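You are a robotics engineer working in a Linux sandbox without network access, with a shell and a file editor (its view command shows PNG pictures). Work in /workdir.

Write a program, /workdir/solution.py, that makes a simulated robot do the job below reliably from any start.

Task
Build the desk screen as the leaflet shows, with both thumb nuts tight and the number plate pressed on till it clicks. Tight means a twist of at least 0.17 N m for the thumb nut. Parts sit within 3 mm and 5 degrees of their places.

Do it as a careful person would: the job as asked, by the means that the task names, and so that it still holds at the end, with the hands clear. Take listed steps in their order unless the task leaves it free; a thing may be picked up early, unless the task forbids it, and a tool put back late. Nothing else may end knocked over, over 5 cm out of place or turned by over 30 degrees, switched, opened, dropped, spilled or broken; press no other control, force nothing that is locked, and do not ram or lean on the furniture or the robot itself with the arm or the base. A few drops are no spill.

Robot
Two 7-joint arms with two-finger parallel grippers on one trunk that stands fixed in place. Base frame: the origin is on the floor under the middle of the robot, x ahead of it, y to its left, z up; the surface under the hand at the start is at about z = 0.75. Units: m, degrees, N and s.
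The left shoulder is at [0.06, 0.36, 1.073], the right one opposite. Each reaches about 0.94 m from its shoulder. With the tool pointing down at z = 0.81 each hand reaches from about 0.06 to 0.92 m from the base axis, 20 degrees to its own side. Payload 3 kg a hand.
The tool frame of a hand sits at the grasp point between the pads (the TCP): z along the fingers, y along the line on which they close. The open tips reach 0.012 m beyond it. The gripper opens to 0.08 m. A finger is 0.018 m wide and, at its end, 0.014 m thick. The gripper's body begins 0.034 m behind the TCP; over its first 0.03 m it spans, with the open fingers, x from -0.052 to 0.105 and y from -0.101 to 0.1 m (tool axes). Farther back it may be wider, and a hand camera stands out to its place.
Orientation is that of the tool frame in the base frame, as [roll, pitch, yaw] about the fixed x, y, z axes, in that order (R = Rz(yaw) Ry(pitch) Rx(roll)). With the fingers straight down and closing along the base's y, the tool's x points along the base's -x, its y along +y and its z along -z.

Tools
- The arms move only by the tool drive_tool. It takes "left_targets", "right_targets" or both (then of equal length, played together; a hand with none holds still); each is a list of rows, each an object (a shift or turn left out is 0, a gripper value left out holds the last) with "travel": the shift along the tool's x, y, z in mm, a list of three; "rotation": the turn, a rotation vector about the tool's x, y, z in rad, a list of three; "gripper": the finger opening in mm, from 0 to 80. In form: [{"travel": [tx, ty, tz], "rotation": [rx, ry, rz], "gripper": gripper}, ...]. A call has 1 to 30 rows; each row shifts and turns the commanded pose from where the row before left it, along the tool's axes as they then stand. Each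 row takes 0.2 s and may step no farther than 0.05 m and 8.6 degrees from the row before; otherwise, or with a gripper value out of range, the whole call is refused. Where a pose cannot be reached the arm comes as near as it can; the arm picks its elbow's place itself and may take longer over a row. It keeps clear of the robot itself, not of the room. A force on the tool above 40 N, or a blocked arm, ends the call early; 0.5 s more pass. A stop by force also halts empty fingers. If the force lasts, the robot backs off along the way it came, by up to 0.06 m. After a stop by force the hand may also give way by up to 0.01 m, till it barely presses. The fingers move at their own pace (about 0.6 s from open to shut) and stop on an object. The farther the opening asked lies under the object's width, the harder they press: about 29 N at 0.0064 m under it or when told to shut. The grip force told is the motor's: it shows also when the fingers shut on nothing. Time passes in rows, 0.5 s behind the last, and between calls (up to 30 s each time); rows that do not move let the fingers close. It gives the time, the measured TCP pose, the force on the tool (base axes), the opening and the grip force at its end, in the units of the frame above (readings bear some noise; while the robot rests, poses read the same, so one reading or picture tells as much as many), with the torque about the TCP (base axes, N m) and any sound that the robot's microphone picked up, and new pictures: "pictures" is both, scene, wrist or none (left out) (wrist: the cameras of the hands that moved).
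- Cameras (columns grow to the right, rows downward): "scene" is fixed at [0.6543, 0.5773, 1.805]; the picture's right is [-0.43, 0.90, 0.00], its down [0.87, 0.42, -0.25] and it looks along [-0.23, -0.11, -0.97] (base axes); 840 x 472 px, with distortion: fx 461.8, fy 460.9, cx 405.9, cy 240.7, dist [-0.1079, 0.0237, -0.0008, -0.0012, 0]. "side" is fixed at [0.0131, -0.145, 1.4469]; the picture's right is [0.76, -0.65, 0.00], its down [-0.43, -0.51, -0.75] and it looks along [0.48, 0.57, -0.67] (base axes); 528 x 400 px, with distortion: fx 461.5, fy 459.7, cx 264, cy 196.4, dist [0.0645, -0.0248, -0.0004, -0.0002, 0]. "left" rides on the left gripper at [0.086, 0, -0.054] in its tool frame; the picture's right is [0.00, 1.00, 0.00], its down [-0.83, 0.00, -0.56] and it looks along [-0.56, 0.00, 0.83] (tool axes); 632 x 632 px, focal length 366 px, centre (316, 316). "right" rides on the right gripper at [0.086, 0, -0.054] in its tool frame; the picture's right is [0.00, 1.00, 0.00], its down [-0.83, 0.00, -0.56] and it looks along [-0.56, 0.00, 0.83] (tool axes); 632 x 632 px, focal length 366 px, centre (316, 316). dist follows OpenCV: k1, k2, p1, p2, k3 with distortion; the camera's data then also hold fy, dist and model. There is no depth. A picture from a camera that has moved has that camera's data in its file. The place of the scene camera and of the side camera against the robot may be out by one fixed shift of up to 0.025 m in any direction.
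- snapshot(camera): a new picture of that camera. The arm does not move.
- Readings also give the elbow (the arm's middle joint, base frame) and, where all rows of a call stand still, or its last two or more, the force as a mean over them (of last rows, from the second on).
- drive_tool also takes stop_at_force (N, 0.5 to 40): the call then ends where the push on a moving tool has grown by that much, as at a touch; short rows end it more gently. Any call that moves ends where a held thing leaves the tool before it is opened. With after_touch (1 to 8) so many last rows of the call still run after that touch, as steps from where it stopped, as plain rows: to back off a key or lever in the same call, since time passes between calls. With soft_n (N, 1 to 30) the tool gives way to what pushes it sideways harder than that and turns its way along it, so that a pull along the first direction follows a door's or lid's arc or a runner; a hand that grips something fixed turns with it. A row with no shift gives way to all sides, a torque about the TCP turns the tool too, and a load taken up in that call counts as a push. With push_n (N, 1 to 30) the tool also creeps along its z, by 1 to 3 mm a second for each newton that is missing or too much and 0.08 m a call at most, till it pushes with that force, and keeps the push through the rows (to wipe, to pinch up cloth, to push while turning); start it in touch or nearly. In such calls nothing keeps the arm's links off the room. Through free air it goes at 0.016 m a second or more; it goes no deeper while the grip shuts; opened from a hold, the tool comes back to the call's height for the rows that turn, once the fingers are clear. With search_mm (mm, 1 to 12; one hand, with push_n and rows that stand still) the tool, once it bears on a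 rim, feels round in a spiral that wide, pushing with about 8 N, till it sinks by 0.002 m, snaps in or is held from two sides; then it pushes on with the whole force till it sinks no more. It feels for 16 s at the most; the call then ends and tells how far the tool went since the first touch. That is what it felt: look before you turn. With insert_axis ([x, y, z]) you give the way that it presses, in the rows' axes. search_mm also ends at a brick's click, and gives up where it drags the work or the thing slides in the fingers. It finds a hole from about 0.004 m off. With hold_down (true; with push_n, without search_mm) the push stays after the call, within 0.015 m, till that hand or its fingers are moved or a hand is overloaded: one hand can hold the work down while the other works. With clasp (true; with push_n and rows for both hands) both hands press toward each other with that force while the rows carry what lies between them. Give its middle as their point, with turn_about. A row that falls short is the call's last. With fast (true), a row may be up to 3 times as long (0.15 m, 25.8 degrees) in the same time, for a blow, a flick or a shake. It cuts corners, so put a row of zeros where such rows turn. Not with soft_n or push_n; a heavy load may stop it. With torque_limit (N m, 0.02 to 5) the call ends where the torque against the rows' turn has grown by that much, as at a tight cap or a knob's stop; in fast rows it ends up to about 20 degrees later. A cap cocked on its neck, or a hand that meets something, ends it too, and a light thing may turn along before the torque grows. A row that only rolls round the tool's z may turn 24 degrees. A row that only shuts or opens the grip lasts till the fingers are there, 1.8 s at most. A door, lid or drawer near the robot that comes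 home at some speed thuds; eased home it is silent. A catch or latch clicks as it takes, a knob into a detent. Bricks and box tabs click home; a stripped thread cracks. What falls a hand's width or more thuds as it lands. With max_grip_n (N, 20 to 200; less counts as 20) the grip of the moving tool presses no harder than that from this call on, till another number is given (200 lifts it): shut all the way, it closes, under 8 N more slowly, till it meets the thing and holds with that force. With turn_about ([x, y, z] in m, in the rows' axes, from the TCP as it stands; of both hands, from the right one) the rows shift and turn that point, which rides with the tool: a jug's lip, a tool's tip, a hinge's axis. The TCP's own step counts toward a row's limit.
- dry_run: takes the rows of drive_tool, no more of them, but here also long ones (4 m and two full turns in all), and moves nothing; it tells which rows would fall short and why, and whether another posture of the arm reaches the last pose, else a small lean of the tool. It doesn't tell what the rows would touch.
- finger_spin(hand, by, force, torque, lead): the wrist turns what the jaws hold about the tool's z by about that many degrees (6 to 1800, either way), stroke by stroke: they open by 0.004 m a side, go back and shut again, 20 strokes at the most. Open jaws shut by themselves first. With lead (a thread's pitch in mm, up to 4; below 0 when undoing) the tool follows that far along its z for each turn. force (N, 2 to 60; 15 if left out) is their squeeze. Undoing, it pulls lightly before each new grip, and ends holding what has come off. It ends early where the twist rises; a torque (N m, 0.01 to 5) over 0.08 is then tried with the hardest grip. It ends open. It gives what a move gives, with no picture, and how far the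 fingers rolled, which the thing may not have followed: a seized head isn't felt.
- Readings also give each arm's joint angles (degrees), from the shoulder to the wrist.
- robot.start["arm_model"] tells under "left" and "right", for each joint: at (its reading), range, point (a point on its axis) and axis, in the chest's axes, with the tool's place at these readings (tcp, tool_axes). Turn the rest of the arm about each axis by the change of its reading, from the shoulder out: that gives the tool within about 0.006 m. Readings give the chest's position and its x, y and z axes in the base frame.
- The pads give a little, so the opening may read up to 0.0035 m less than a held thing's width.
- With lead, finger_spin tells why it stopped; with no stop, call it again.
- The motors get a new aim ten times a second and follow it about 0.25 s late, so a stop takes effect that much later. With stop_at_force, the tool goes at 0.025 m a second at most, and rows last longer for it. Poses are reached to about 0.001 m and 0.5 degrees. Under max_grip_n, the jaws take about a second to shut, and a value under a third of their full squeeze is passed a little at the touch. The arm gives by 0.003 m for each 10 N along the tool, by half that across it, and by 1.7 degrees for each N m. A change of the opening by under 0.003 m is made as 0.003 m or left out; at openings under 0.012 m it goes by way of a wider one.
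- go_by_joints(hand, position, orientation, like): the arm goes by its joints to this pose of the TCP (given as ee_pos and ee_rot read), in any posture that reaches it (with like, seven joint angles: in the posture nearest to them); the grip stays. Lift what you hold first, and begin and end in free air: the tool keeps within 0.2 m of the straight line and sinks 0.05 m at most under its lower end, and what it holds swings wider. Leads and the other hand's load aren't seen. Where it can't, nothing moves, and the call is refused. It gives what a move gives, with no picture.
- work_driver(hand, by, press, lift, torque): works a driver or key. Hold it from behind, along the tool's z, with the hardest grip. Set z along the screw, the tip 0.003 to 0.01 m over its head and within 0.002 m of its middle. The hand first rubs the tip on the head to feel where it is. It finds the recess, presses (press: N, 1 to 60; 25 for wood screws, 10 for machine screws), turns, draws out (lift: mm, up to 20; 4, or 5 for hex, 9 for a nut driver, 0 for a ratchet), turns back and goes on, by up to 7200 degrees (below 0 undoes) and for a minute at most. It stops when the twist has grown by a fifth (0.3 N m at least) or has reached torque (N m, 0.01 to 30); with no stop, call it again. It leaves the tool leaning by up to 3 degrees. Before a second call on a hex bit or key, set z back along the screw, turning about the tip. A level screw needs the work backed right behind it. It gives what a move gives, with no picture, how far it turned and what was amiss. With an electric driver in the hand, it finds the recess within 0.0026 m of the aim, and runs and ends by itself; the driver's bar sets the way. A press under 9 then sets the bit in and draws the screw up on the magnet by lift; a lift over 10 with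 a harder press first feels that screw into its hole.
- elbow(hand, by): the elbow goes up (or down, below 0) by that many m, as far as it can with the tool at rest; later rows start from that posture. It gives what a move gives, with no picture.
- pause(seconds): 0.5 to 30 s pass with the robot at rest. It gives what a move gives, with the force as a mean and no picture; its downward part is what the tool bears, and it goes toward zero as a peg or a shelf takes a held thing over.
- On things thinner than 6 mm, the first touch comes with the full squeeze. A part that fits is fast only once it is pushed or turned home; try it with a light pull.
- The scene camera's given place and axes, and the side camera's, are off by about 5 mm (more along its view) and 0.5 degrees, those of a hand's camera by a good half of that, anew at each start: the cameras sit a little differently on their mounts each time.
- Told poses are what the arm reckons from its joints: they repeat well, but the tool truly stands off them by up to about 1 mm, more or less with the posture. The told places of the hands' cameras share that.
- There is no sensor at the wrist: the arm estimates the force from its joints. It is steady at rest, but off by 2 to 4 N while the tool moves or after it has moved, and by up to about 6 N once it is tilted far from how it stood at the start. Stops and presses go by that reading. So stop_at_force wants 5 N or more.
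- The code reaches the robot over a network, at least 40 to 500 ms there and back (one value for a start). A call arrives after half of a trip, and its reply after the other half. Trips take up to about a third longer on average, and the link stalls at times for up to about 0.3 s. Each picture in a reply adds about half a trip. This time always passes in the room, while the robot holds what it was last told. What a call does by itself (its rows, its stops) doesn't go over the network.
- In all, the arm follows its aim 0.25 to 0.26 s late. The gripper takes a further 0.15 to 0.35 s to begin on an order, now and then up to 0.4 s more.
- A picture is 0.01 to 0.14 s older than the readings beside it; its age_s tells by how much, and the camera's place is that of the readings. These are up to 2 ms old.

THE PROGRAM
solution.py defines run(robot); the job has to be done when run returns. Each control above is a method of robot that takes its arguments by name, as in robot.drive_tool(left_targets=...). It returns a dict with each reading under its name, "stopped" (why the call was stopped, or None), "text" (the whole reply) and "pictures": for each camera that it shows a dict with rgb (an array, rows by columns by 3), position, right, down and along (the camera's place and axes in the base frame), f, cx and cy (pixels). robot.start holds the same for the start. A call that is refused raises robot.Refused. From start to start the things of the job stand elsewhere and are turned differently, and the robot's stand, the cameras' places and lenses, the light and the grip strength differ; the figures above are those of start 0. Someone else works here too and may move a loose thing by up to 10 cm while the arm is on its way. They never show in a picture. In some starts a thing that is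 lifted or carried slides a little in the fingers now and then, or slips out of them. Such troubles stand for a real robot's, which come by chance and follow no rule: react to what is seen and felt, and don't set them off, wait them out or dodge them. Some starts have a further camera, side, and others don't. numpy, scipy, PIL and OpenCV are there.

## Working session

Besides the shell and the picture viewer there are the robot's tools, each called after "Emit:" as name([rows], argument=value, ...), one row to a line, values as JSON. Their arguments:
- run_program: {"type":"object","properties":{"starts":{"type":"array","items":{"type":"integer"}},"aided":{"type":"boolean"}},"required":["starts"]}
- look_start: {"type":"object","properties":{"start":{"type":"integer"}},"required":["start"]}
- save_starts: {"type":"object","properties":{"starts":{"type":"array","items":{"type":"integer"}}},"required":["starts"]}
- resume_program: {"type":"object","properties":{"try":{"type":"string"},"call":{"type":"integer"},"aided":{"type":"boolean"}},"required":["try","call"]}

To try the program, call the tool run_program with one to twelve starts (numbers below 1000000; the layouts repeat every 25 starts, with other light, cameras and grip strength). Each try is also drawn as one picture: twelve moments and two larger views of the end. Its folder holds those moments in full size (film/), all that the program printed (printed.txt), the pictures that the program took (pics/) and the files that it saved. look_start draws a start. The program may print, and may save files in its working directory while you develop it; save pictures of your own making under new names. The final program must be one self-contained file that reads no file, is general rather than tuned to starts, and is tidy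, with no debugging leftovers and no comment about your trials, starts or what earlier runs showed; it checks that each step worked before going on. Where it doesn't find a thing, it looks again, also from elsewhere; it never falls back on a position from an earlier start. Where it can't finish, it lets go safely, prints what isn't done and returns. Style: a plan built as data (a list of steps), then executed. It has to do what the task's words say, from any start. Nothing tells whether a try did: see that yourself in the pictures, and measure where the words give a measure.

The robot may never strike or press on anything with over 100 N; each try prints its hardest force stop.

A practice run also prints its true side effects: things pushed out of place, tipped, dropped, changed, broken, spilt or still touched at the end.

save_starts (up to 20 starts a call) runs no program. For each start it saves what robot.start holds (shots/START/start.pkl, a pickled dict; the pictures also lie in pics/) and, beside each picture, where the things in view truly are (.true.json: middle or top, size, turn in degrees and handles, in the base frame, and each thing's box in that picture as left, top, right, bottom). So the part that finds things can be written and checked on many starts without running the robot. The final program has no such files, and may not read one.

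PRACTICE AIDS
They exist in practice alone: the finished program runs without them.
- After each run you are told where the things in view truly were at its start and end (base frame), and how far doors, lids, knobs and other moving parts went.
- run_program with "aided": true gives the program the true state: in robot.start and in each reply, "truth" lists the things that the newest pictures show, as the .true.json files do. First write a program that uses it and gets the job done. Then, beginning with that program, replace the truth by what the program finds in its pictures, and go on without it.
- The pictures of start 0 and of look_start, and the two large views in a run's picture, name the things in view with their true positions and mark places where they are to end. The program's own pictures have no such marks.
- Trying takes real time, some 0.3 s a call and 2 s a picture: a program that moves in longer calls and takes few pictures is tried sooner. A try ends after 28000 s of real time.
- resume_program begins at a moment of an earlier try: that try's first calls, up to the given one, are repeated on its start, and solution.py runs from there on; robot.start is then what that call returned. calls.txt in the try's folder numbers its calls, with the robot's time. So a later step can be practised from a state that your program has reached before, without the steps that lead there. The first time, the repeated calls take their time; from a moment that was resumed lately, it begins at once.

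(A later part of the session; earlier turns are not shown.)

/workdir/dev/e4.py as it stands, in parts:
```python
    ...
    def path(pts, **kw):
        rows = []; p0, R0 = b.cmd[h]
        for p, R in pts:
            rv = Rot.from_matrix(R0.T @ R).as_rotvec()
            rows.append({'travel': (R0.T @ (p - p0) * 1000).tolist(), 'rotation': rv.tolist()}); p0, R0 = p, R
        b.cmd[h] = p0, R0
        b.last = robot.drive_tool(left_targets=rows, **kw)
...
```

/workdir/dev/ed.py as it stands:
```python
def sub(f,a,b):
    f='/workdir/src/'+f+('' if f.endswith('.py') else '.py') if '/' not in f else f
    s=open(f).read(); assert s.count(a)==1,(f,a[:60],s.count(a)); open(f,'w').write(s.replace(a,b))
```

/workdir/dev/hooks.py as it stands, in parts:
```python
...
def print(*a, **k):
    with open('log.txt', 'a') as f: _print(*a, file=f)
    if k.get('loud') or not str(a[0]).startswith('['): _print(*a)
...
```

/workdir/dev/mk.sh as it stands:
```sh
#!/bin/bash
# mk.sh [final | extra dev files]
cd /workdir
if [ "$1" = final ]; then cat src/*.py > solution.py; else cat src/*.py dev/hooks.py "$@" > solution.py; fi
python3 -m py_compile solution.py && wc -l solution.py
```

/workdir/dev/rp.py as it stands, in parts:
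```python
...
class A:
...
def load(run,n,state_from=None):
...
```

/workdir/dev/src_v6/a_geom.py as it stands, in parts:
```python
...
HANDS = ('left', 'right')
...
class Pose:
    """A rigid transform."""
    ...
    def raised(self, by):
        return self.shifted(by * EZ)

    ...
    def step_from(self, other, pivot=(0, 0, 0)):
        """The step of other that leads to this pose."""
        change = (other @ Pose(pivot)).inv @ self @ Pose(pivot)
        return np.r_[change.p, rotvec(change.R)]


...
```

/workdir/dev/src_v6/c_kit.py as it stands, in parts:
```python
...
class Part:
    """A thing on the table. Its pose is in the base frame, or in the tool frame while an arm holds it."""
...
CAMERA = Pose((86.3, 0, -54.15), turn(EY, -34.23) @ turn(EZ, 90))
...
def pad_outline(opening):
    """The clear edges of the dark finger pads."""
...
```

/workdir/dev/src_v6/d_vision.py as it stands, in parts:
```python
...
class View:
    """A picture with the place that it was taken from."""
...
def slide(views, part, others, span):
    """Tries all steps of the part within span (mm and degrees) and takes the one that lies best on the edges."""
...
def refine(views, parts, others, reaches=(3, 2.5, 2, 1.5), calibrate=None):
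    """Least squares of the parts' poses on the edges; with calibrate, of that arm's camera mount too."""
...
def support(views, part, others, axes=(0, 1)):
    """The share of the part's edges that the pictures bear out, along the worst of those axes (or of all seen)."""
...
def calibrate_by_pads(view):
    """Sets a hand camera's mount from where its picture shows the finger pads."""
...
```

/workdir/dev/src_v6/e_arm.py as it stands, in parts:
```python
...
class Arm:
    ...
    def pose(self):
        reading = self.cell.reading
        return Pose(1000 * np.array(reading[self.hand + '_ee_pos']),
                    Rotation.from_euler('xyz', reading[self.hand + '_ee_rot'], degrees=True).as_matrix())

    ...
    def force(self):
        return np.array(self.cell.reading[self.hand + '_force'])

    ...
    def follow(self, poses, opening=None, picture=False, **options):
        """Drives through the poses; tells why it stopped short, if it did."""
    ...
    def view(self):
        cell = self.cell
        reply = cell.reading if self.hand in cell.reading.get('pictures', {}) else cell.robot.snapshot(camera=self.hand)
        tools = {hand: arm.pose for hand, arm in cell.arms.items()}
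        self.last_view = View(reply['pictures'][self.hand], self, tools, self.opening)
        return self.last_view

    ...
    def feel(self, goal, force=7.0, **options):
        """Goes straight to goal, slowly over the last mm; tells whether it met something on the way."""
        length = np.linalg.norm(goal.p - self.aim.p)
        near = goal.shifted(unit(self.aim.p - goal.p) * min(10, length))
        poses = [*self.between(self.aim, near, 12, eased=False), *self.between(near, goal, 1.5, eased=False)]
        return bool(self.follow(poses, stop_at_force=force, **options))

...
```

```bash
cd /workdir/dev && cat > t10.py <<'E'
from rp import *
import json,time,os
def tools(d): return {h:Pose(np.array(d[h+'_ee_pos'])*1000,Rotation.from_euler('xyz',d[h+'_ee_rot'],degrees=True).as_matrix()) for h in HANDS}
def views():
    for f in sorted(glob.glob('/workdir/shots/*/start.pkl')):
        d=pickle.load(open(f,'rb'))
        for c in HANDS:
            yield f.split('/')[-2]+c[0], View(d['pictures'][c],A(c),tools(d),d[c+'_grip_width']*1000)
    seen=set()
    for r in sorted(glob.glob('/workdir/runs/*')):
        s=int(r.split('start')[1].split('_')[0]) if 'start' in r else 0
        if s<25 or s in seen or s==208: continue
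        if os.path.exists(r+'/v002.pkl'):
            v=load(r,1)[0]; w=load(r,2)[0]
            if v.opening>79 and w.opening>79 and v.arm.hand!=w.arm.hand:
                seen.add(s)
                for v in (v,w): v.arm.mount=CAMERA; yield f'{s}{v.arm.hand[0]}',v
        elif os.path.exists(r+'/pics/000_left.png'):
            seen.add(s)
            for c in HANDS:
                p=json.load(open(f'{r}/pics/000_{c}.json')); p['rgb']=cv2.imread(f'{r}/pics/000_{c}.png')[:,:,::-1]
                yield f'{s}{c[0]}', View(p,A(c),{c:Pose()},80.1)
def new(view):
    arm = view.arm
    pads, found = Part('pads', pad_outline(view.opening), pose=Pose(), holder=arm), []
    for start in itertools.product((-4.5, 4.5), (-4.5, 4.5), range(-18, 19, 6)):
        arm.mount = CAMERA @ Pose(start)
        for span in (6, 1.5):
            slide([view], pads, [], (span, span, span, 0, 0, 0))
            arm.mount, pads.pose = pads.pose.inv @ arm.mount, Pose()
        refine([view], [pads], [], calibrate=arm)
        found.append((support([view], pads, [], ()), arm.mount))
    mark, arm.mount = max(found, key=lambda fit: fit[0])
    near=[np.linalg.norm(m.p-arm.mount.p)<1 for _,m in found]
    return mark, sum(near), max([q for (q,_),n in zip(found,near) if not n])
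if __name__=='__main__':
  M=[]
  for n,v in views():
    q=calibrate_by_pads(v); a=v.arm.mount.step_from(CAMERA)
    t=time.time(); r=new(v); b=v.arm.mount.step_from(CAMERA); M.append([*b,*r])
    if np.linalg.norm((a-b)[:3])>0.8 or r[0]-r[2]<0.25 or r[1]<3: print(n,a[:3],b[:3],np.round(r,2),round(time.time()-t,1))
  M=np.array(M); print(len(M),M.std(0),M.min(0),M.max(0),M.mean(0),sep='\n')
E
timeout 550 python3 t10.py
```

```text
1009r [-8.03 -9.22 -1.68] [-1.   -3.29  9.29] [0.84 6.   0.53] 1.0
15l [ 3.37 -3.57  1.86] [ 2.8  -3.39  1.9 ] [0.83 4.   0.62] 1.2
19l [0.41 3.42 5.08] [0.41 3.43 5.08] [0.82 8.   0.59] 1.0
208r [-5.24 -8.48 -2.28] [ 2.67 -1.38 10.95] [0.86 3.   0.58] 1.1
24r [ 2.   -2.2   1.89] [ 2.69 -2.54  2.02] [0.92 3.   0.88] 1.1
26l [-0.31  2.52 -6.85] [-0.34  2.51 -6.85] [0.92 8.   0.67] 1.1
101l [-0.25 -1.04 -0.84] [-0.25 -1.05 -0.83] [0.78 6.   0.6 ] 1.0
102l [-2.22  2.55  5.6 ] [-2.22  2.56  5.6 ] [0.93 6.   0.71] 1.0
188
[1.73 1.7  3.43 0.09 0.11 0.15 0.02 1.77 0.06]
[-5.34 -4.25 -7.73 -0.19 -0.37 -0.35  0.78  3.    0.37]
[ 4.62  3.76 10.95  0.28  0.29  0.38  0.94 12.    0.88]
[-0.02  0.24  0.28  0.03  0.   -0.01  0.93  7.65  0.55]
```

```bash
cd /workdir && python3 - <<'E'
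import sys; sys.path.insert(0,'dev')
from ed import sub
sub('d_vision',"""    pads = Part('pads', pad_outline(view.opening), pose=Pose(), holder=arm)
    for span in (9, 1.5):
        slide([view], pads, [], (span, span, span, 0, 0, 0))
        arm.mount, pads.pose = pads.pose.inv @ arm.mount, Pose()
    refine([view], [pads], [], calibrate=arm)
    return support([view], pads, [], (1,))
""","""    pads, found = Part('pads', pad_outline(view.opening), pose=Pose(), holder=arm), []
    for start in itertools.product((-5, 0, 5), (-5, 0, 5), range(-15, 16, 5)):
        arm.mount = CAMERA @ Pose(start)
        for span in (5, 1.5):
            slide([view], pads, [], (span, span, span, 0, 0, 0))
            arm.mount, pads.pose = pads.pose.inv @ arm.mount, Pose()
        refine([view], [pads], [], calibrate=arm)
        found.append((support([view], pads, [], ()), arm.mount))
    arm.mount = max(found, key=lambda fit: fit[0])[1]
""")
E
cat > solution.py <<'E'
def run(robot):
    print(robot.start['text'])
E
```

```text
(no output)
```

Emit:
resume_program(try="031_start201", call=187)

```text
start 201: the program ran to its end; ended at 738 s after 0 calls; force stops 1, the hardest at 190 N; side effects: screen nut1 is still touched; picture: runs/034_start201/film.png
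truly, at the start (base frame, m): screen foot middle [0.476, 0.405, 0.769], turned -12.0 degrees; grooved post middle [0.515, 0.248, 0.862], turned -95.0 degrees; grooved post middle [0.594, 0.241, 0.862], turned -5.0 degrees; pin board middle [0.461, 0.825, 0.804], turned -10.0 degrees; joining rail middle [0.443, 0.721, 0.782], turned -10.0 degrees; frosted pane middle [0.452, 0.77, 0.787], turned -10.0 degrees; top rail middle [0.476, 0.151, 0.777], turned -5.0 degrees; thumb nut middle [0.46, 0.199, 0.779], turned -95.0 degrees; thumb nut middle [0.55, 0.192, 0.78], turned -95.0 degrees; number plate middle [0.4, 0.257, 0.792], turned -5.0 degrees; fittings board middle [0.481, 0.205, 0.761], turned -95.0 degrees; panel stand middle [0.452, 0.775, 0.761], turned -100.0 degrees
truly, at the end (base frame, m): screen foot middle [0.477, 0.419, 0.769], turned -24.0 degrees; grooved post middle [0.34, 0.48, 0.869], turned -25.0 degrees; grooved post middle [0.614, 0.359, 0.869], turned 156.0 degrees; pin board middle [0.477, 0.419, 0.838], turned -24.0 degrees; joining rail middle [0.477, 0.419, 0.893], turned -24.0 degrees; frosted pane middle [0.477, 0.419, 0.927], turned -24.0 degrees; top rail middle [0.477, 0.42, 0.963], turned -24.0 degrees; thumb nut middle [0.46, 0.199, 0.78], turned -95.0 degrees; thumb nut middle [0.336, 0.481, 0.975], turned 11.0 degrees; number plate middle [0.4, 0.257, 0.792], turned -5.0 degrees; fittings board middle [0.481, 0.205, 0.761], turned -95.0 degrees; panel stand middle [0.452, 0.775, 0.761], turned -100.0 degrees
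clock: 738.4
left_ee_pos: [0.3375, 0.4814, 0.9836]
left_ee_rot: [179.6, -0.5, -170.1]
left_force: [1.0, -0.3, 0.1]
left_ft_torque: [0.0, -0.11, 0.01]
left_grip_width: 0.0231
left_finger_force: 37.0
left_joint angles: [96.3, 72.2, -118.7, 162.8, 57.1, 80.9, -58.4]
left_elbow: [0.1, 0.0649, 1.2079]
right_ee_pos: [0.3446, -0.4997, 1.1514]
right_ee_rot: [-179.8, -0.3, 179.9]
right_force: [-0.5, -0.3, -0.9]
right_ft_torque: [0.11, -0.01, 0.03]
right_grip_width: 0.0801
right_finger_force: 0.0
right_joint angles: [10.7, -51.1, -26.8, 145.3, -21.0, 83.3, -4.2]
right_elbow: [-0.129, -0.434, 1.3289]
left joints allow a turn about the tool's z of: [180.0, -180.0]
chest position: [-0.0, -0.0, 1.0729]
chest axes: [[1.0, 0.0, 0.0], [0.0, 1.0, 0.0], [0.0, 0.0, 1.0]]
stops so far: 1, the hardest at 190 N
stopped in row 3 (left hand): the torque grew by the amount asked; the commanded pose is now the measured one
```

Emit:
resume_program(try="031_start201", call=182)

```text
start 201: the program ran to its end; ended at 573 s after 0 calls; force stops 1, the hardest at 190 N; side effects: screen nut1 is still touched; picture: runs/035_start201/film.png
truly, at the start (base frame, m): screen foot middle [0.476, 0.405, 0.769], turned -12.0 degrees; grooved post middle [0.515, 0.248, 0.862], turned -95.0 degrees; grooved post middle [0.594, 0.241, 0.862], turned -5.0 degrees; pin board middle [0.461, 0.825, 0.804], turned -10.0 degrees; joining rail middle [0.443, 0.721, 0.782], turned -10.0 degrees; frosted pane middle [0.452, 0.77, 0.787], turned -10.0 degrees; top rail middle [0.476, 0.151, 0.777], turned -5.0 degrees; thumb nut middle [0.46, 0.199, 0.779], turned -95.0 degrees; thumb nut middle [0.55, 0.192, 0.78], turned -95.0 degrees; number plate middle [0.4, 0.257, 0.792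], turned -5.0 degrees; fittings board middle [0.481, 0.205, 0.761], turned -95.0 degrees; panel stand middle [0.452, 0.775, 0.761], turned -100.0 degrees
truly, at the end (base frame, m): screen foot middle [0.477, 0.419, 0.769], turned -24.0 degrees; grooved post middle [0.34, 0.479, 0.869], turned -25.0 degrees; grooved post middle [0.614, 0.359, 0.869], turned 156.0 degrees; pin board middle [0.477, 0.419, 0.838], turned -24.0 degrees; joining rail middle [0.477, 0.419, 0.893], turned -24.0 degrees; frosted pane middle [0.477, 0.419, 0.927], turned -24.0 degrees; top rail middle [0.478, 0.419, 0.963], turned -24.0 degrees; thumb nut middle [0.46, 0.199, 0.78], turned -95.0 degrees; thumb nut middle [0.336, 0.481, 0.981], turned 117.0 degrees; number plate middle [0.4, 0.257, 0.792], turned -5.0 degrees; fittings board middle [0.481, 0.205, 0.761], turned -95.0 degrees; panel stand middle [0.452, 0.775, 0.761], turned -100.0 degrees
clock: 573.2
left_ee_pos: [0.3363, 0.4807, 0.9899]
left_ee_rot: [-179.9, 0.2, 28.4]
left_force: [-0.2, -0.9, 4.0]
left_ft_torque: [0.08, 0.0, 0.16]
left_grip_width: 0.0242
left_finger_force: 37.0
left_joint angles: [135.5, 42.6, -156.7, 167.2, 19.1, 54.6, -189.8]
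left_elbow: [-0.03, 0.2259, 1.3569]
right_ee_pos: [0.3446, -0.4998, 1.1514]
right_ee_rot: [-179.8, -0.3, 179.9]
right_force: [1.8, -3.2, -1.0]
right_ft_torque: [0.37, 0.3, -0.06]
right_grip_width: 0.0801
right_finger_force: 0.0
right_joint angles: [10.8, -51.1, -26.9, 145.3, -21.1, 83.4, -4.1]
right_elbow: [-0.129, -0.434, 1.3289]
left joints allow a turn about the tool's z of: [20.0, -350.0]
chest position: [-0.0001, -0.0001, 1.0729]
chest axes: [[1.0, 0.0, 0.0001], [0.0, 1.0, 0.0001], [-0.0001, -0.0001, 1.0]]
stops so far: 1, the hardest at 190 N
```

```bash
cd /workdir && grep -E "feel|SQUARED|STEP" runs/032_start201/log.txt | sed -e 's/miss.*F /F /' -e 's/T \[.*\] q/q/' | cut -c1-120 | head -60
```

```text
[  28.6 #7] STEP find the kit True 0
[  60.8 #14] SQUARED left 70 [ -6 -23   0 142   0  61 -18] [  0.07  -0.05 298.89]
[  78.7 #20] feel False F [ 1.1  0.9 -0.1] q [ -6  19   0 151   1  10 -19]
[  85.3 #23] feel False F [  1.   -1.  -21.9] q [-10  19   2 150  -2  11 -31]
[  93.6 #26] STEP bring the foot within reach True 0
[ 117.0 #31] feel False F [ 0.4 -1.7  0.5] q [ 12  -2   2 142   0  40 -81]
[ 120.9 #33] feel False F [ 3.   0.6 -1.6] q [ 12  -4   2 141   0  44 -81]
[ 139.3 #41] feel False F [ 0.  -0.6 -1.4] q [-18 -36  -6 169  -5  47 -44]
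[ 141.9 #42] feel True F [-1.  -1.4 -0.4] q [-18 -33  -7 171  -5  43 -44]
[ 147.5 #45] STEP stand the first post in its socket True 0
[ 173.3 #51] feel False F [-0.3  0.3 -0.4] q [  -1   10   14  126   -4   44 -170]
[ 177.0 #53] feel False F [ 0.2 -0.3 -2.6] q [  -2    8   14  126   -2   47 -171]
[ 199.2 #62] feel False F [ 1.7 -0.3 -0.3] q [ -2   8   2 125   0  47 -24]
[ 202.1 #63] feel True F [ 0.3 -0.8  0.6] q [ -2  10   2 126  -1  44 -24]
[ 207.8 #66] STEP stand the second post in its socket True 0
[ 207.8 #66] STEP leave the hands room beside the screen True 0
[ 234.1 #72] feel False F [ 1.  -1.6  0.1] q [-16  37 -34 112  32  40 -79]
[ 238.0 #74] feel False F [ 1.4 -1.9 -3.1] q [-15  35 -36 112  30  42 -78]
[ 267.4 #84] feel False F [ 2.6 -0.5 -0.7] q [ 14 -21 -22 146  -9  54 -25]
[ 277.8 #86] feel True F [ 0.4 -0.6  0.3] q [ 16   3 -24 153   3  25 -34]
[ 281.9 #89] STEP slide the pin board into the grooves True 0
[ 323.1 #99] feel False F [ 0.4 -2.3  0.8] q [ -9  32 -30 129  36  28 -78]
[ 327.0 #101] feel False F [ 0.6 -1.2 -2. ] q [ -6  29 -34 130  34  30 -76]
[ 354.8 #110] feel False F [1.5 0.1 0.5] q [ 20 -14 -28 150 -10  42 -25]
[ 360.8 #112] feel True F [ 1.3 -1.4 -1.8] q [ 21  -4 -30 152  -4  30 -30]
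[ 364.6 #115] STEP slide the joining rail onto the pin board True 0
[ 406.6 #125] feel False F [ 1.2 -1.2 -1.5] q [ -8  38 -36 120  40  34 -82]
[ 410.7 #127] feel False F [ 2.8 -1.5 -3.3] q [ -7  35 -38 121  37  36 -80]
[ 438.7 #137] feel False F [ 2.  -1.7 -0.8] q [ 25 -18 -33 148 -13  48 -22]
[ 444.3 #139] feel True F [ 0.5 -1.3  0.1] q [ 26 -10 -35 151 -10  38 -25]
[ 448.4 #142] STEP slide the frosted pane into the joining rail True 0
[ 483.2 #150] feel False F [ 2.7 -0.2  2.2] q [ 36  21  -8 142  11  17  14]
[ 487.3 #152] feel False F [ 2.3 -0.3 -2. ] q [ 38  17 -10 143   8  20  16]
[ 515.1 #162] feel False F [ 2.6 -1.3  0.2] q [ 28 -18 -37 148 -15  47 -21]
[ 518.9 #164] feel False F [-0.2 -1.3  3.5] q [ 29 -16 -37 149 -14  45 -22]
[ 524.6 #168] STEP lay the top rail over the studs True 0
[ 579.8 #181] feel False F [ 1.5 -0.9  1.3] q [ 37  33 -16 121  18  28   8]
[ 583.6 #183] feel False F [ 3.  -2.3 -1.7] q [ 38  30 -17 122  16  31   9]
[ 592.6 #187] feel False F [-0.6 -1.2  5.2] q [ 33  26 -12 132  14  22 -10]
[ 624.1 #197] feel False F [1.7 0.5 0.2] q [ 35  27 -14 132  16  23 -12]
[ 628.0 #199] feel False F [ 0.6 -0.6 -1.1] q [ 36  23 -16 133  14  26 -10]
[ 643.2 #204] feel True F [ 0.2 -1.7 -0.3] q [ -8 -42 -18 168 -15  54 106]
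[ 814.4 #213] STEP screw the first thumb nut tight True 1
[ 840.4 #219] feel False F [ 2.3 -0.1 -1.8] q [ 13  18   7 149  -9  14 -68]
[ 844.2 #221] feel False F [ 1.8 -1.5 -0.6] q [ 11  13   9 150  -7  17 -70]
[ 861.5 #226] feel True F [-0.7 -2.9  0.8] q [ -8   7   9 122  -1  51  96]
[1027.0 #235] STEP screw the second thumb nut tight True 0
[1053.7 #240] feel False F [0.4 0.  1.3] q [-11  11  21 162 -26   9  31]
[1057.6 #242] feel False F [-0.3 -2.  -1.5] q [-18   5  32 164 -12  12  20]
[1086.5 #253] feel False F [0.9 1.2 0.3] q [-19 -16  11 148   4  48 -35]
[1089.8 #255] feel True F [-0.2 -1.2  0.4] q [-19 -16  11 148   4  47 -35]
[1101.0 #261] STEP press the number plate on till it clicks True 0
[1117.2 #264] STEP take the hands clear True 0
```

Emit:
resume_program(try="031_start201", call=85)

```text
start 201: the program ran to its end; ended at 276 s after 0 calls; force stops 1, the hardest at 190 N; side effects: screen pins is still touched; picture: runs/036_start201/film.png
truly, at the start (base frame, m): screen foot middle [0.476, 0.405, 0.769], turned -12.0 degrees; grooved post middle [0.515, 0.248, 0.862], turned -95.0 degrees; grooved post middle [0.594, 0.241, 0.862], turned -5.0 degrees; pin board middle [0.461, 0.825, 0.804], turned -10.0 degrees; joining rail middle [0.443, 0.721, 0.782], turned -10.0 degrees; frosted pane middle [0.452, 0.77, 0.787], turned -10.0 degrees; top rail middle [0.476, 0.151, 0.777], turned -5.0 degrees; thumb nut middle [0.46, 0.199, 0.779], turned -95.0 degrees; thumb nut middle [0.55, 0.192, 0.78], turned -95.0 degrees; number plate middle [0.4, 0.257, 0.792], turned -5.0 degrees; fittings board middle [0.481, 0.205, 0.761], turned -95.0 degrees; panel stand middle [0.452, 0.775, 0.761], turned -100.0 degrees
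truly, at the end (base frame, m): screen foot middle [0.477, 0.419, 0.769], turned -24.0 degrees; grooved post middle [0.34, 0.48, 0.869], turned -24.0 degrees; grooved post middle [0.614, 0.359, 0.869], turned 156.0 degrees; pin board middle [0.477, 0.419, 0.838], turned -24.0 degrees; joining rail middle [0.443, 0.721, 0.782], turned -10.0 degrees; frosted pane middle [0.452, 0.77, 0.787], turned -10.0 degrees; top rail middle [0.476, 0.151, 0.777], turned -5.0 degrees; thumb nut middle [0.46, 0.199, 0.779], turned -95.0 degrees; thumb nut middle [0.55, 0.192, 0.78], turned -95.0 degrees; number plate middle [0.4, 0.257, 0.792], turned -5.0 degrees; fittings board middle [0.481, 0.205, 0.761], turned -95.0 degrees; panel stand middle [0.452, 0.775, 0.761], turned -100.0 degrees; screen leaflet middle [0.775, 0.73, 0.883], turned -90.0 degrees
clock: 276.2
left_ee_pos: [0.4775, 0.419, 0.8637]
left_ee_rot: [179.9, 0.0, 156.1]
left_force: [0.9, -0.9, 0.4]
left_ft_torque: [0.09, 0.09, 0.06]
left_grip_width: 0.0121
left_finger_force: 37.0
left_joint angles: [-6.4, 2.7, -1.6, 152.5, -0.1, 24.8, -31.7]
left_elbow: [0.156, 0.3729, 1.3849]
right_ee_pos: [0.4097, 0.2119, 1.113]
right_ee_rot: [179.8, 30.8, -108.1]
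right_force: [-0.3, -3.2, -3.4]
right_ft_torque: [0.53, -0.06, -0.08]
right_grip_width: 0.0801
right_finger_force: 0.0
right_joint angles: [63.1, 7.0, -5.2, 113.9, 15.8, 30.0, -25.5]
right_elbow: [0.121, -0.256, 1.3769]
left joints allow a turn about the tool's z of: [170.0, -150.0]
chest position: [-0.0, -0.0, 1.0729]
chest axes: [[1.0, 0.0, 0.0], [0.0, 1.0, 0.0], [0.0, 0.0, 1.0]]
stops so far: 1, the hardest at 190 N
stopped in row 21 (left hand): the force on the tool changed by as much as was asked; the commanded pose now lies on the row's line, as far along as the tool got
```

Emit:
resume_program(try="031_start201", call=20)

```text
start 201: the program ran to its end; ended at 78 s after 0 calls; force stops 0; side effects: screen foot is still touched; picture: runs/037_start201/film.png
truly, at the start (base frame, m): screen foot middle [0.476, 0.405, 0.769], turned -12.0 degrees; grooved post middle [0.515, 0.248, 0.862], turned -95.0 degrees; grooved post middle [0.594, 0.241, 0.862], turned -5.0 degrees; pin board middle [0.461, 0.825, 0.804], turned -10.0 degrees; joining rail middle [0.443, 0.721, 0.782], turned -10.0 degrees; frosted pane middle [0.452, 0.77, 0.787], turned -10.0 degrees; top rail middle [0.476, 0.151, 0.777], turned -5.0 degrees; thumb nut middle [0.46, 0.199, 0.779], turned -95.0 degrees; thumb nut middle [0.55, 0.192, 0.78], turned -95.0 degrees; number plate middle [0.4, 0.257, 0.792], turned -5.0 degrees; fittings board middle [0.481, 0.205, 0.761], turned -95.0 degrees; panel stand middle [0.452, 0.775, 0.761], turned -100.0 degrees
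truly, at the end (base frame, m): screen foot middle [0.476, 0.419, 0.771], turned -24.0 degrees; grooved post middle [0.515, 0.248, 0.862], turned -95.0 degrees; grooved post middle [0.594, 0.241, 0.862], turned -5.0 degrees; pin board middle [0.461, 0.825, 0.804], turned -10.0 degrees; joining rail middle [0.443, 0.721, 0.782], turned -10.0 degrees; frosted pane middle [0.452, 0.77, 0.787], turned -10.0 degrees; top rail middle [0.476, 0.151, 0.777], turned -5.0 degrees; thumb nut middle [0.46, 0.199, 0.779], turned -95.0 degrees; thumb nut middle [0.55, 0.192, 0.78], turned -95.0 degrees; number plate middle [0.4, 0.257, 0.792], turned -5.0 degrees; fittings board middle [0.481, 0.205, 0.761], turned -95.0 degrees; panel stand middle [0.452, 0.775, 0.761], turned -100.0 degrees; screen leaflet middle [0.775, 0.73, 0.883], turned -90.0 degrees
clock: 77.8
left_ee_pos: [0.4757, 0.4184, 0.7845]
left_ee_rot: [-179.9, 0.2, 156.1]
left_force: [1.9, -0.7, -22.3]
left_ft_torque: [-0.07, 0.19, 0.02]
left_grip_width: 0.0361
left_finger_force: 37.0
left_joint angles: [-10.8, 17.1, 2.2, 151.1, -2.1, 11.6, -30.5]
left_elbow: [0.229, 0.3889, 1.3509]
right_ee_pos: [0.3456, -0.5, 1.1495]
right_ee_rot: [180.0, 0.0, -180.0]
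right_force: [0.1, -2.3, -2.6]
right_ft_torque: [0.1, 0.0, -0.15]
right_grip_width: 0.0801
right_finger_force: 0.0
right_joint angles: [17.5, -54.1, -31.5, 145.2, -25.1, 85.1, 0.1]
right_elbow: [-0.132, -0.466, 1.315]
left joints allow a turn about the tool's z of: [220.0, -200.0]
chest position: [0.0003, 0.0003, 1.0729]
chest axes: [[1.0, 0.0, -0.0004], [0.0, 1.0, -0.0003], [0.0004, 0.0003, 1.0]]
stopped in row 2 (left hand): the force on the tool changed by as much as was asked; the commanded pose now lies on the row's line, as far along as the tool got
```

Emit:
resume_program(try="031_start201", call=56)

```text
start 201: the program ran to its end; ended at 186 s after 0 calls; force stops 1, the hardest at 190 N; side effects: screen post1 is still touched; picture: runs/038_start201/film.png
truly, at the start (base frame, m): screen foot middle [0.476, 0.405, 0.769], turned -12.0 degrees; grooved post middle [0.515, 0.248, 0.862], turned -95.0 degrees; grooved post middle [0.594, 0.241, 0.862], turned -5.0 degrees; pin board middle [0.461, 0.825, 0.804], turned -10.0 degrees; joining rail middle [0.443, 0.721, 0.782], turned -10.0 degrees; frosted pane middle [0.452, 0.77, 0.787], turned -10.0 degrees; top rail middle [0.476, 0.151, 0.777], turned -5.0 degrees; thumb nut middle [0.46, 0.199, 0.779], turned -95.0 degrees; thumb nut middle [0.55, 0.192, 0.78], turned -95.0 degrees; number plate middle [0.4, 0.257, 0.792], turned -5.0 degrees; fittings board middle [0.481, 0.205, 0.761], turned -95.0 degrees; panel stand middle [0.452, 0.775, 0.761], turned -100.0 degrees
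truly, at the end (base frame, m): screen foot middle [0.477, 0.419, 0.769], turned -24.0 degrees; grooved post middle [0.34, 0.479, 0.869], turned -24.0 degrees; grooved post middle [0.615, 0.359, 0.87], turned 156.0 degrees; pin board middle [0.461, 0.825, 0.804], turned -10.0 degrees; joining rail middle [0.443, 0.721, 0.782], turned -10.0 degrees; frosted pane middle [0.452, 0.77, 0.787], turned -10.0 degrees; top rail middle [0.476, 0.151, 0.777], turned -5.0 degrees; thumb nut middle [0.46, 0.199, 0.779], turned -95.0 degrees; number plate middle [0.4, 0.257, 0.792], turned -5.0 degrees; fittings board middle [0.481, 0.205, 0.761], turned -95.0 degrees; screen leaflet middle [0.775, 0.73, 0.883], turned -90.0 degrees
clock: 186.0
left_ee_pos: [0.6149, 0.358, 0.9481]
left_ee_rot: [-180.0, 0.0, 156.4]
left_force: [0.4, -1.4, -0.2]
left_ft_torque: [0.03, 0.14, 0.0]
left_grip_width: 0.022
left_finger_force: 37.0
left_joint angles: [-2.7, 10.3, 3.0, 124.9, -0.7, 44.8, -22.9]
left_elbow: [0.197, 0.3619, 1.3689]
right_ee_pos: [0.3453, -0.5003, 1.1495]
right_ee_rot: [180.0, 0.0, -180.0]
right_force: [0.2, -0.8, -0.9]
right_ft_torque: [0.15, 0.11, -0.15]
right_grip_width: 0.0801
right_finger_force: 0.0
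right_joint angles: [17.4, -54.1, -31.4, 145.2, -25.1, 85.0, 0.0]
right_elbow: [-0.132, -0.465, 1.315]
left joints allow a turn about the tool's z of: [190.0, -140.0]
chest position: [-0.0, -0.0, 1.0729]
chest axes: [[1.0, 0.0, 0.0], [0.0, 1.0, 0.0], [0.0, 0.0, 1.0]]
stops so far: 1, the hardest at 190 N
stopped in row 9 (left hand): the force on the tool changed by as much as was asked; the commanded pose now lies on the row's line, as far along as the tool got
```

Emit:
resume_program(try="031_start201", call=21)

```text
start 201: the program ran to its end; ended at 79 s after 0 calls; force stops 1, the hardest at 190 N; side effects: screen foot is still touched; picture: runs/039_start201/film.png
truly, at the start (base frame, m): screen foot middle [0.476, 0.405, 0.769], turned -12.0 degrees; grooved post middle [0.515, 0.248, 0.862], turned -95.0 degrees; grooved post middle [0.594, 0.241, 0.862], turned -5.0 degrees; pin board middle [0.461, 0.825, 0.804], turned -10.0 degrees; joining rail middle [0.443, 0.721, 0.782], turned -10.0 degrees; frosted pane middle [0.452, 0.77, 0.787], turned -10.0 degrees; top rail middle [0.476, 0.151, 0.777], turned -5.0 degrees; thumb nut middle [0.46, 0.199, 0.779], turned -95.0 degrees; thumb nut middle [0.55, 0.192, 0.78], turned -95.0 degrees; number plate middle [0.4, 0.257, 0.792], turned -5.0 degrees; fittings board middle [0.481, 0.205, 0.761], turned -95.0 degrees; panel stand middle [0.452, 0.775, 0.761], turned -100.0 degrees
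truly, at the end (base frame, m): screen foot middle [0.477, 0.419, 0.769], turned -24.0 degrees; grooved post middle [0.515, 0.248, 0.862], turned -95.0 degrees; grooved post middle [0.594, 0.241, 0.862], turned -5.0 degrees; pin board middle [0.461, 0.825, 0.804], turned -10.0 degrees; joining rail middle [0.443, 0.721, 0.782], turned -10.0 degrees; frosted pane middle [0.452, 0.77, 0.787], turned -10.0 degrees; top rail middle [0.476, 0.151, 0.777], turned -5.0 degrees; thumb nut middle [0.46, 0.199, 0.779], turned -95.0 degrees; thumb nut middle [0.55, 0.192, 0.78], turned -95.0 degrees; number plate middle [0.4, 0.257, 0.792], turned -5.0 degrees; fittings board middle [0.481, 0.205, 0.761], turned -95.0 degrees; panel stand middle [0.452, 0.775, 0.761], turned -100.0 degrees; screen leaflet middle [0.775, 0.73, 0.883], turned -90.0 degrees
clock: 78.7
left_ee_pos: [0.478, 0.4185, 0.784]
left_ee_rot: [179.8, 0.6, 156.1]
left_force: [0.9, -0.5, -1.4]
left_mean force: [-5.43, -2.63, -2.89]
left_ft_torque: [0.11, -0.16, 0.25]
left_grip_width: 0.0499
left_finger_force: 0.0
left_joint angles: [-10.6, 17.5, 2.0, 150.9, -2.3, 11.0, -30.3]
left_elbow: [0.2311, 0.3889, 1.35]
right_ee_pos: [0.3452, -0.5003, 1.1494]
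right_ee_rot: [180.0, 0.0, -180.0]
right_force: [-1.5, -1.7, 0.1]
right_mean force: [0.05, -2.1, -2.52]
right_ft_torque: [0.15, -0.16, -0.13]
right_grip_width: 0.0801
right_finger_force: 0.1
right_joint angles: [17.5, -54.1, -31.5, 145.2, -25.1, 85.1, 0.1]
right_elbow: [-0.1318, -0.4662, 1.3151]
left joints allow a turn about the tool's z of: [220.0, -200.0]
chest position: [0.0001, -0.0001, 1.0729]
chest axes: [[1.0, 0.0, -0.0001], [0.0, 1.0, 0.0001], [0.0001, -0.0001, 1.0]]
stops so far: 1, the hardest at 190 N
stopped in row 1 (left hand): the force on the tool passed its limit at 190 N (the readings are from after the stop); the commanded pose is now the measured one
```

```bash
cd /workdir && for f in runs/02[5-9]*/log.txt runs/032*/log.txt; do grep -B1 -E "grip 50 " $f | grep -v "^--" | sed -e 's/T \[.*//' | cut -c1-150 | tr '\n' ' '; echo; done | grep feel
```

```text
[  74.5 #18] feel False miss [-0.23  0.58  0.06 -0.06  0.06 -0.22] F [  0.4   1.4 -19.3]  [  75.7 #19] grip 50 50.0 0.1 [0.2 0.7 1.6] 
[  79.1 #19] feel True miss [ 0.46  0.77  1.48  0.    0.03 -0.16] F [ -2.4  -1.3 -17. ]  [  80.4 #20] grip 50 50.0 0.0 [-0.9 -1.3  3.1] 
[ 200.4 #60] feel False miss [-0.79  0.49  0.55 -0.05  0.17  0.14] F [  0.6  -1.2 -17.5]  [ 201.7 #61] grip 50 50.0 0.1 [ 0.8 -0.9  1.3] 
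[  74.9 #19] feel False miss [-0.1   0.3   0.63 -0.1   0.02 -0.  ] F [  0.5  -1.9 -17.2]  [  77.3 #20] grip 50 50.2 0.0 [ 1.  -1.4  1.2] 
[  78.0 #20] feel False miss [ 0.38 -0.27  1.49  0.13  0.06  0.04] F [ -2.6   0.1 -16.1]  [  80.4 #21] grip 50 49.9 0.1 [-0.5 -0.5  1.5] 
[  77.8 #19] feel False miss [ 0.19  0.68  0.83 -0.07  0.07  0.11] F [  0.2  -1.1 -18.8]  [  79.0 #20] grip 50 50.0 0.1 [-1.4 -1.9  1. ] 
[ 195.0 #59] feel False miss [-0.41  0.21  0.33 -0.1   0.   -0.06] F [  0.5  -0.2 -21.8]  [ 196.1 #60] grip 50 50.0 0.0 [ 1.2 -0.9 -0.5] 
[  74.8 #18] feel False miss [ 0.2   0.5   1.05 -0.04 -0.2   0.2 ] F [  0.6   0.2 -19.5]  [  76.5 #19] grip 50 50.0 0.1 [-0.8  0.9  0.2] 
[  85.0 #18] feel False miss [-0.13  0.19  0.16  0.1   0.13  0.13] F [ -0.7  -0.3 -20.3]  [  86.5 #19] grip 50 50.1 0.1 [-2.7 -2.4 -1.7] 
[  73.2 #18] feel False miss [ 0.2  -0.1   5.26 -0.17 -0.1  -0.  ] F [ -0.5   0.8 -10.1]  [  75.7 #19] grip 50 50.0 0.0 [-0.2  0.2  0.1] 
[  69.6 #17] feel False miss [-0.72 -0.22  0.08  0.02 -0.06  0.03] F [  1.7  -0.7 -20. ]  [  70.8 #18] grip 50 50.0 0.1 [ 0.4 -1.6 -0.4] 
[ 136.8 #33] feel False miss [-0.23  0.2   5.08 -0.02 -0.02  0.09] F [-4.9  2.9 -6.2]  [ 140.1 #34] grip 50 49.9 0.0 [-0.1  0.2  0.7] 
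[  79.6 #21] feel False miss [-0.26 -0.64  0.04  0.03 -0.01  0.11] F [  0.1  -1.1 -20.7]  [  80.8 #22] grip 50 50.0 0.0 [-0.1 -0.3 -0.5] 
[  78.3 #19] feel False miss [ 0.03 -0.18  0.44 -0.07 -0.04 -0.18] F [  1.   -1.6 -18.7]  [  79.8 #20] grip 50 49.9 0.0 [ 0.8 -0.5  1.3] 
[  76.1 #19] feel True miss [-0.73  0.02  6.83 -0.04  0.   -0.15] F [ -0.7   0.8 -17. ]  [  77.4 #20] grip 50 50.0 0.0 [-0.5  0.7 -1.3] 
[  85.3 #23] feel False miss [ 0.35  0.49  0.69 -0.07  0.18 -0.13] F [  1.   -1.  -21.9]  [  86.5 #24] grip 50 49.9 0.0 [ 1.4 -1.3  0. ] 
```

```bash
cd /workdir && python3 - <<'E'
import sys; sys.path.insert(0,'dev')
from ed import sub
sub('h_jobs',"""            arm.feel(arm.aim.raised(start.p[2] - arm.aim.p[2]), 15)
""","""            arm.unload()
""")
sub('e_arm',"""    def grip(self, opening):
""","""    def unload(self):
        \"\"\"Lowers a heavy part bit by bit until the table bears its weight.\"\"\"
        for _ in range(8):
            if self.force[2] < -4:
                self.follow([self.aim.raised(-down) for down in (0.5, 1, 1.5, 2, 2, 2)])

    def grip(self, opening):
""")
E
dev/mk.sh
```

```text
1926 solution.py
```

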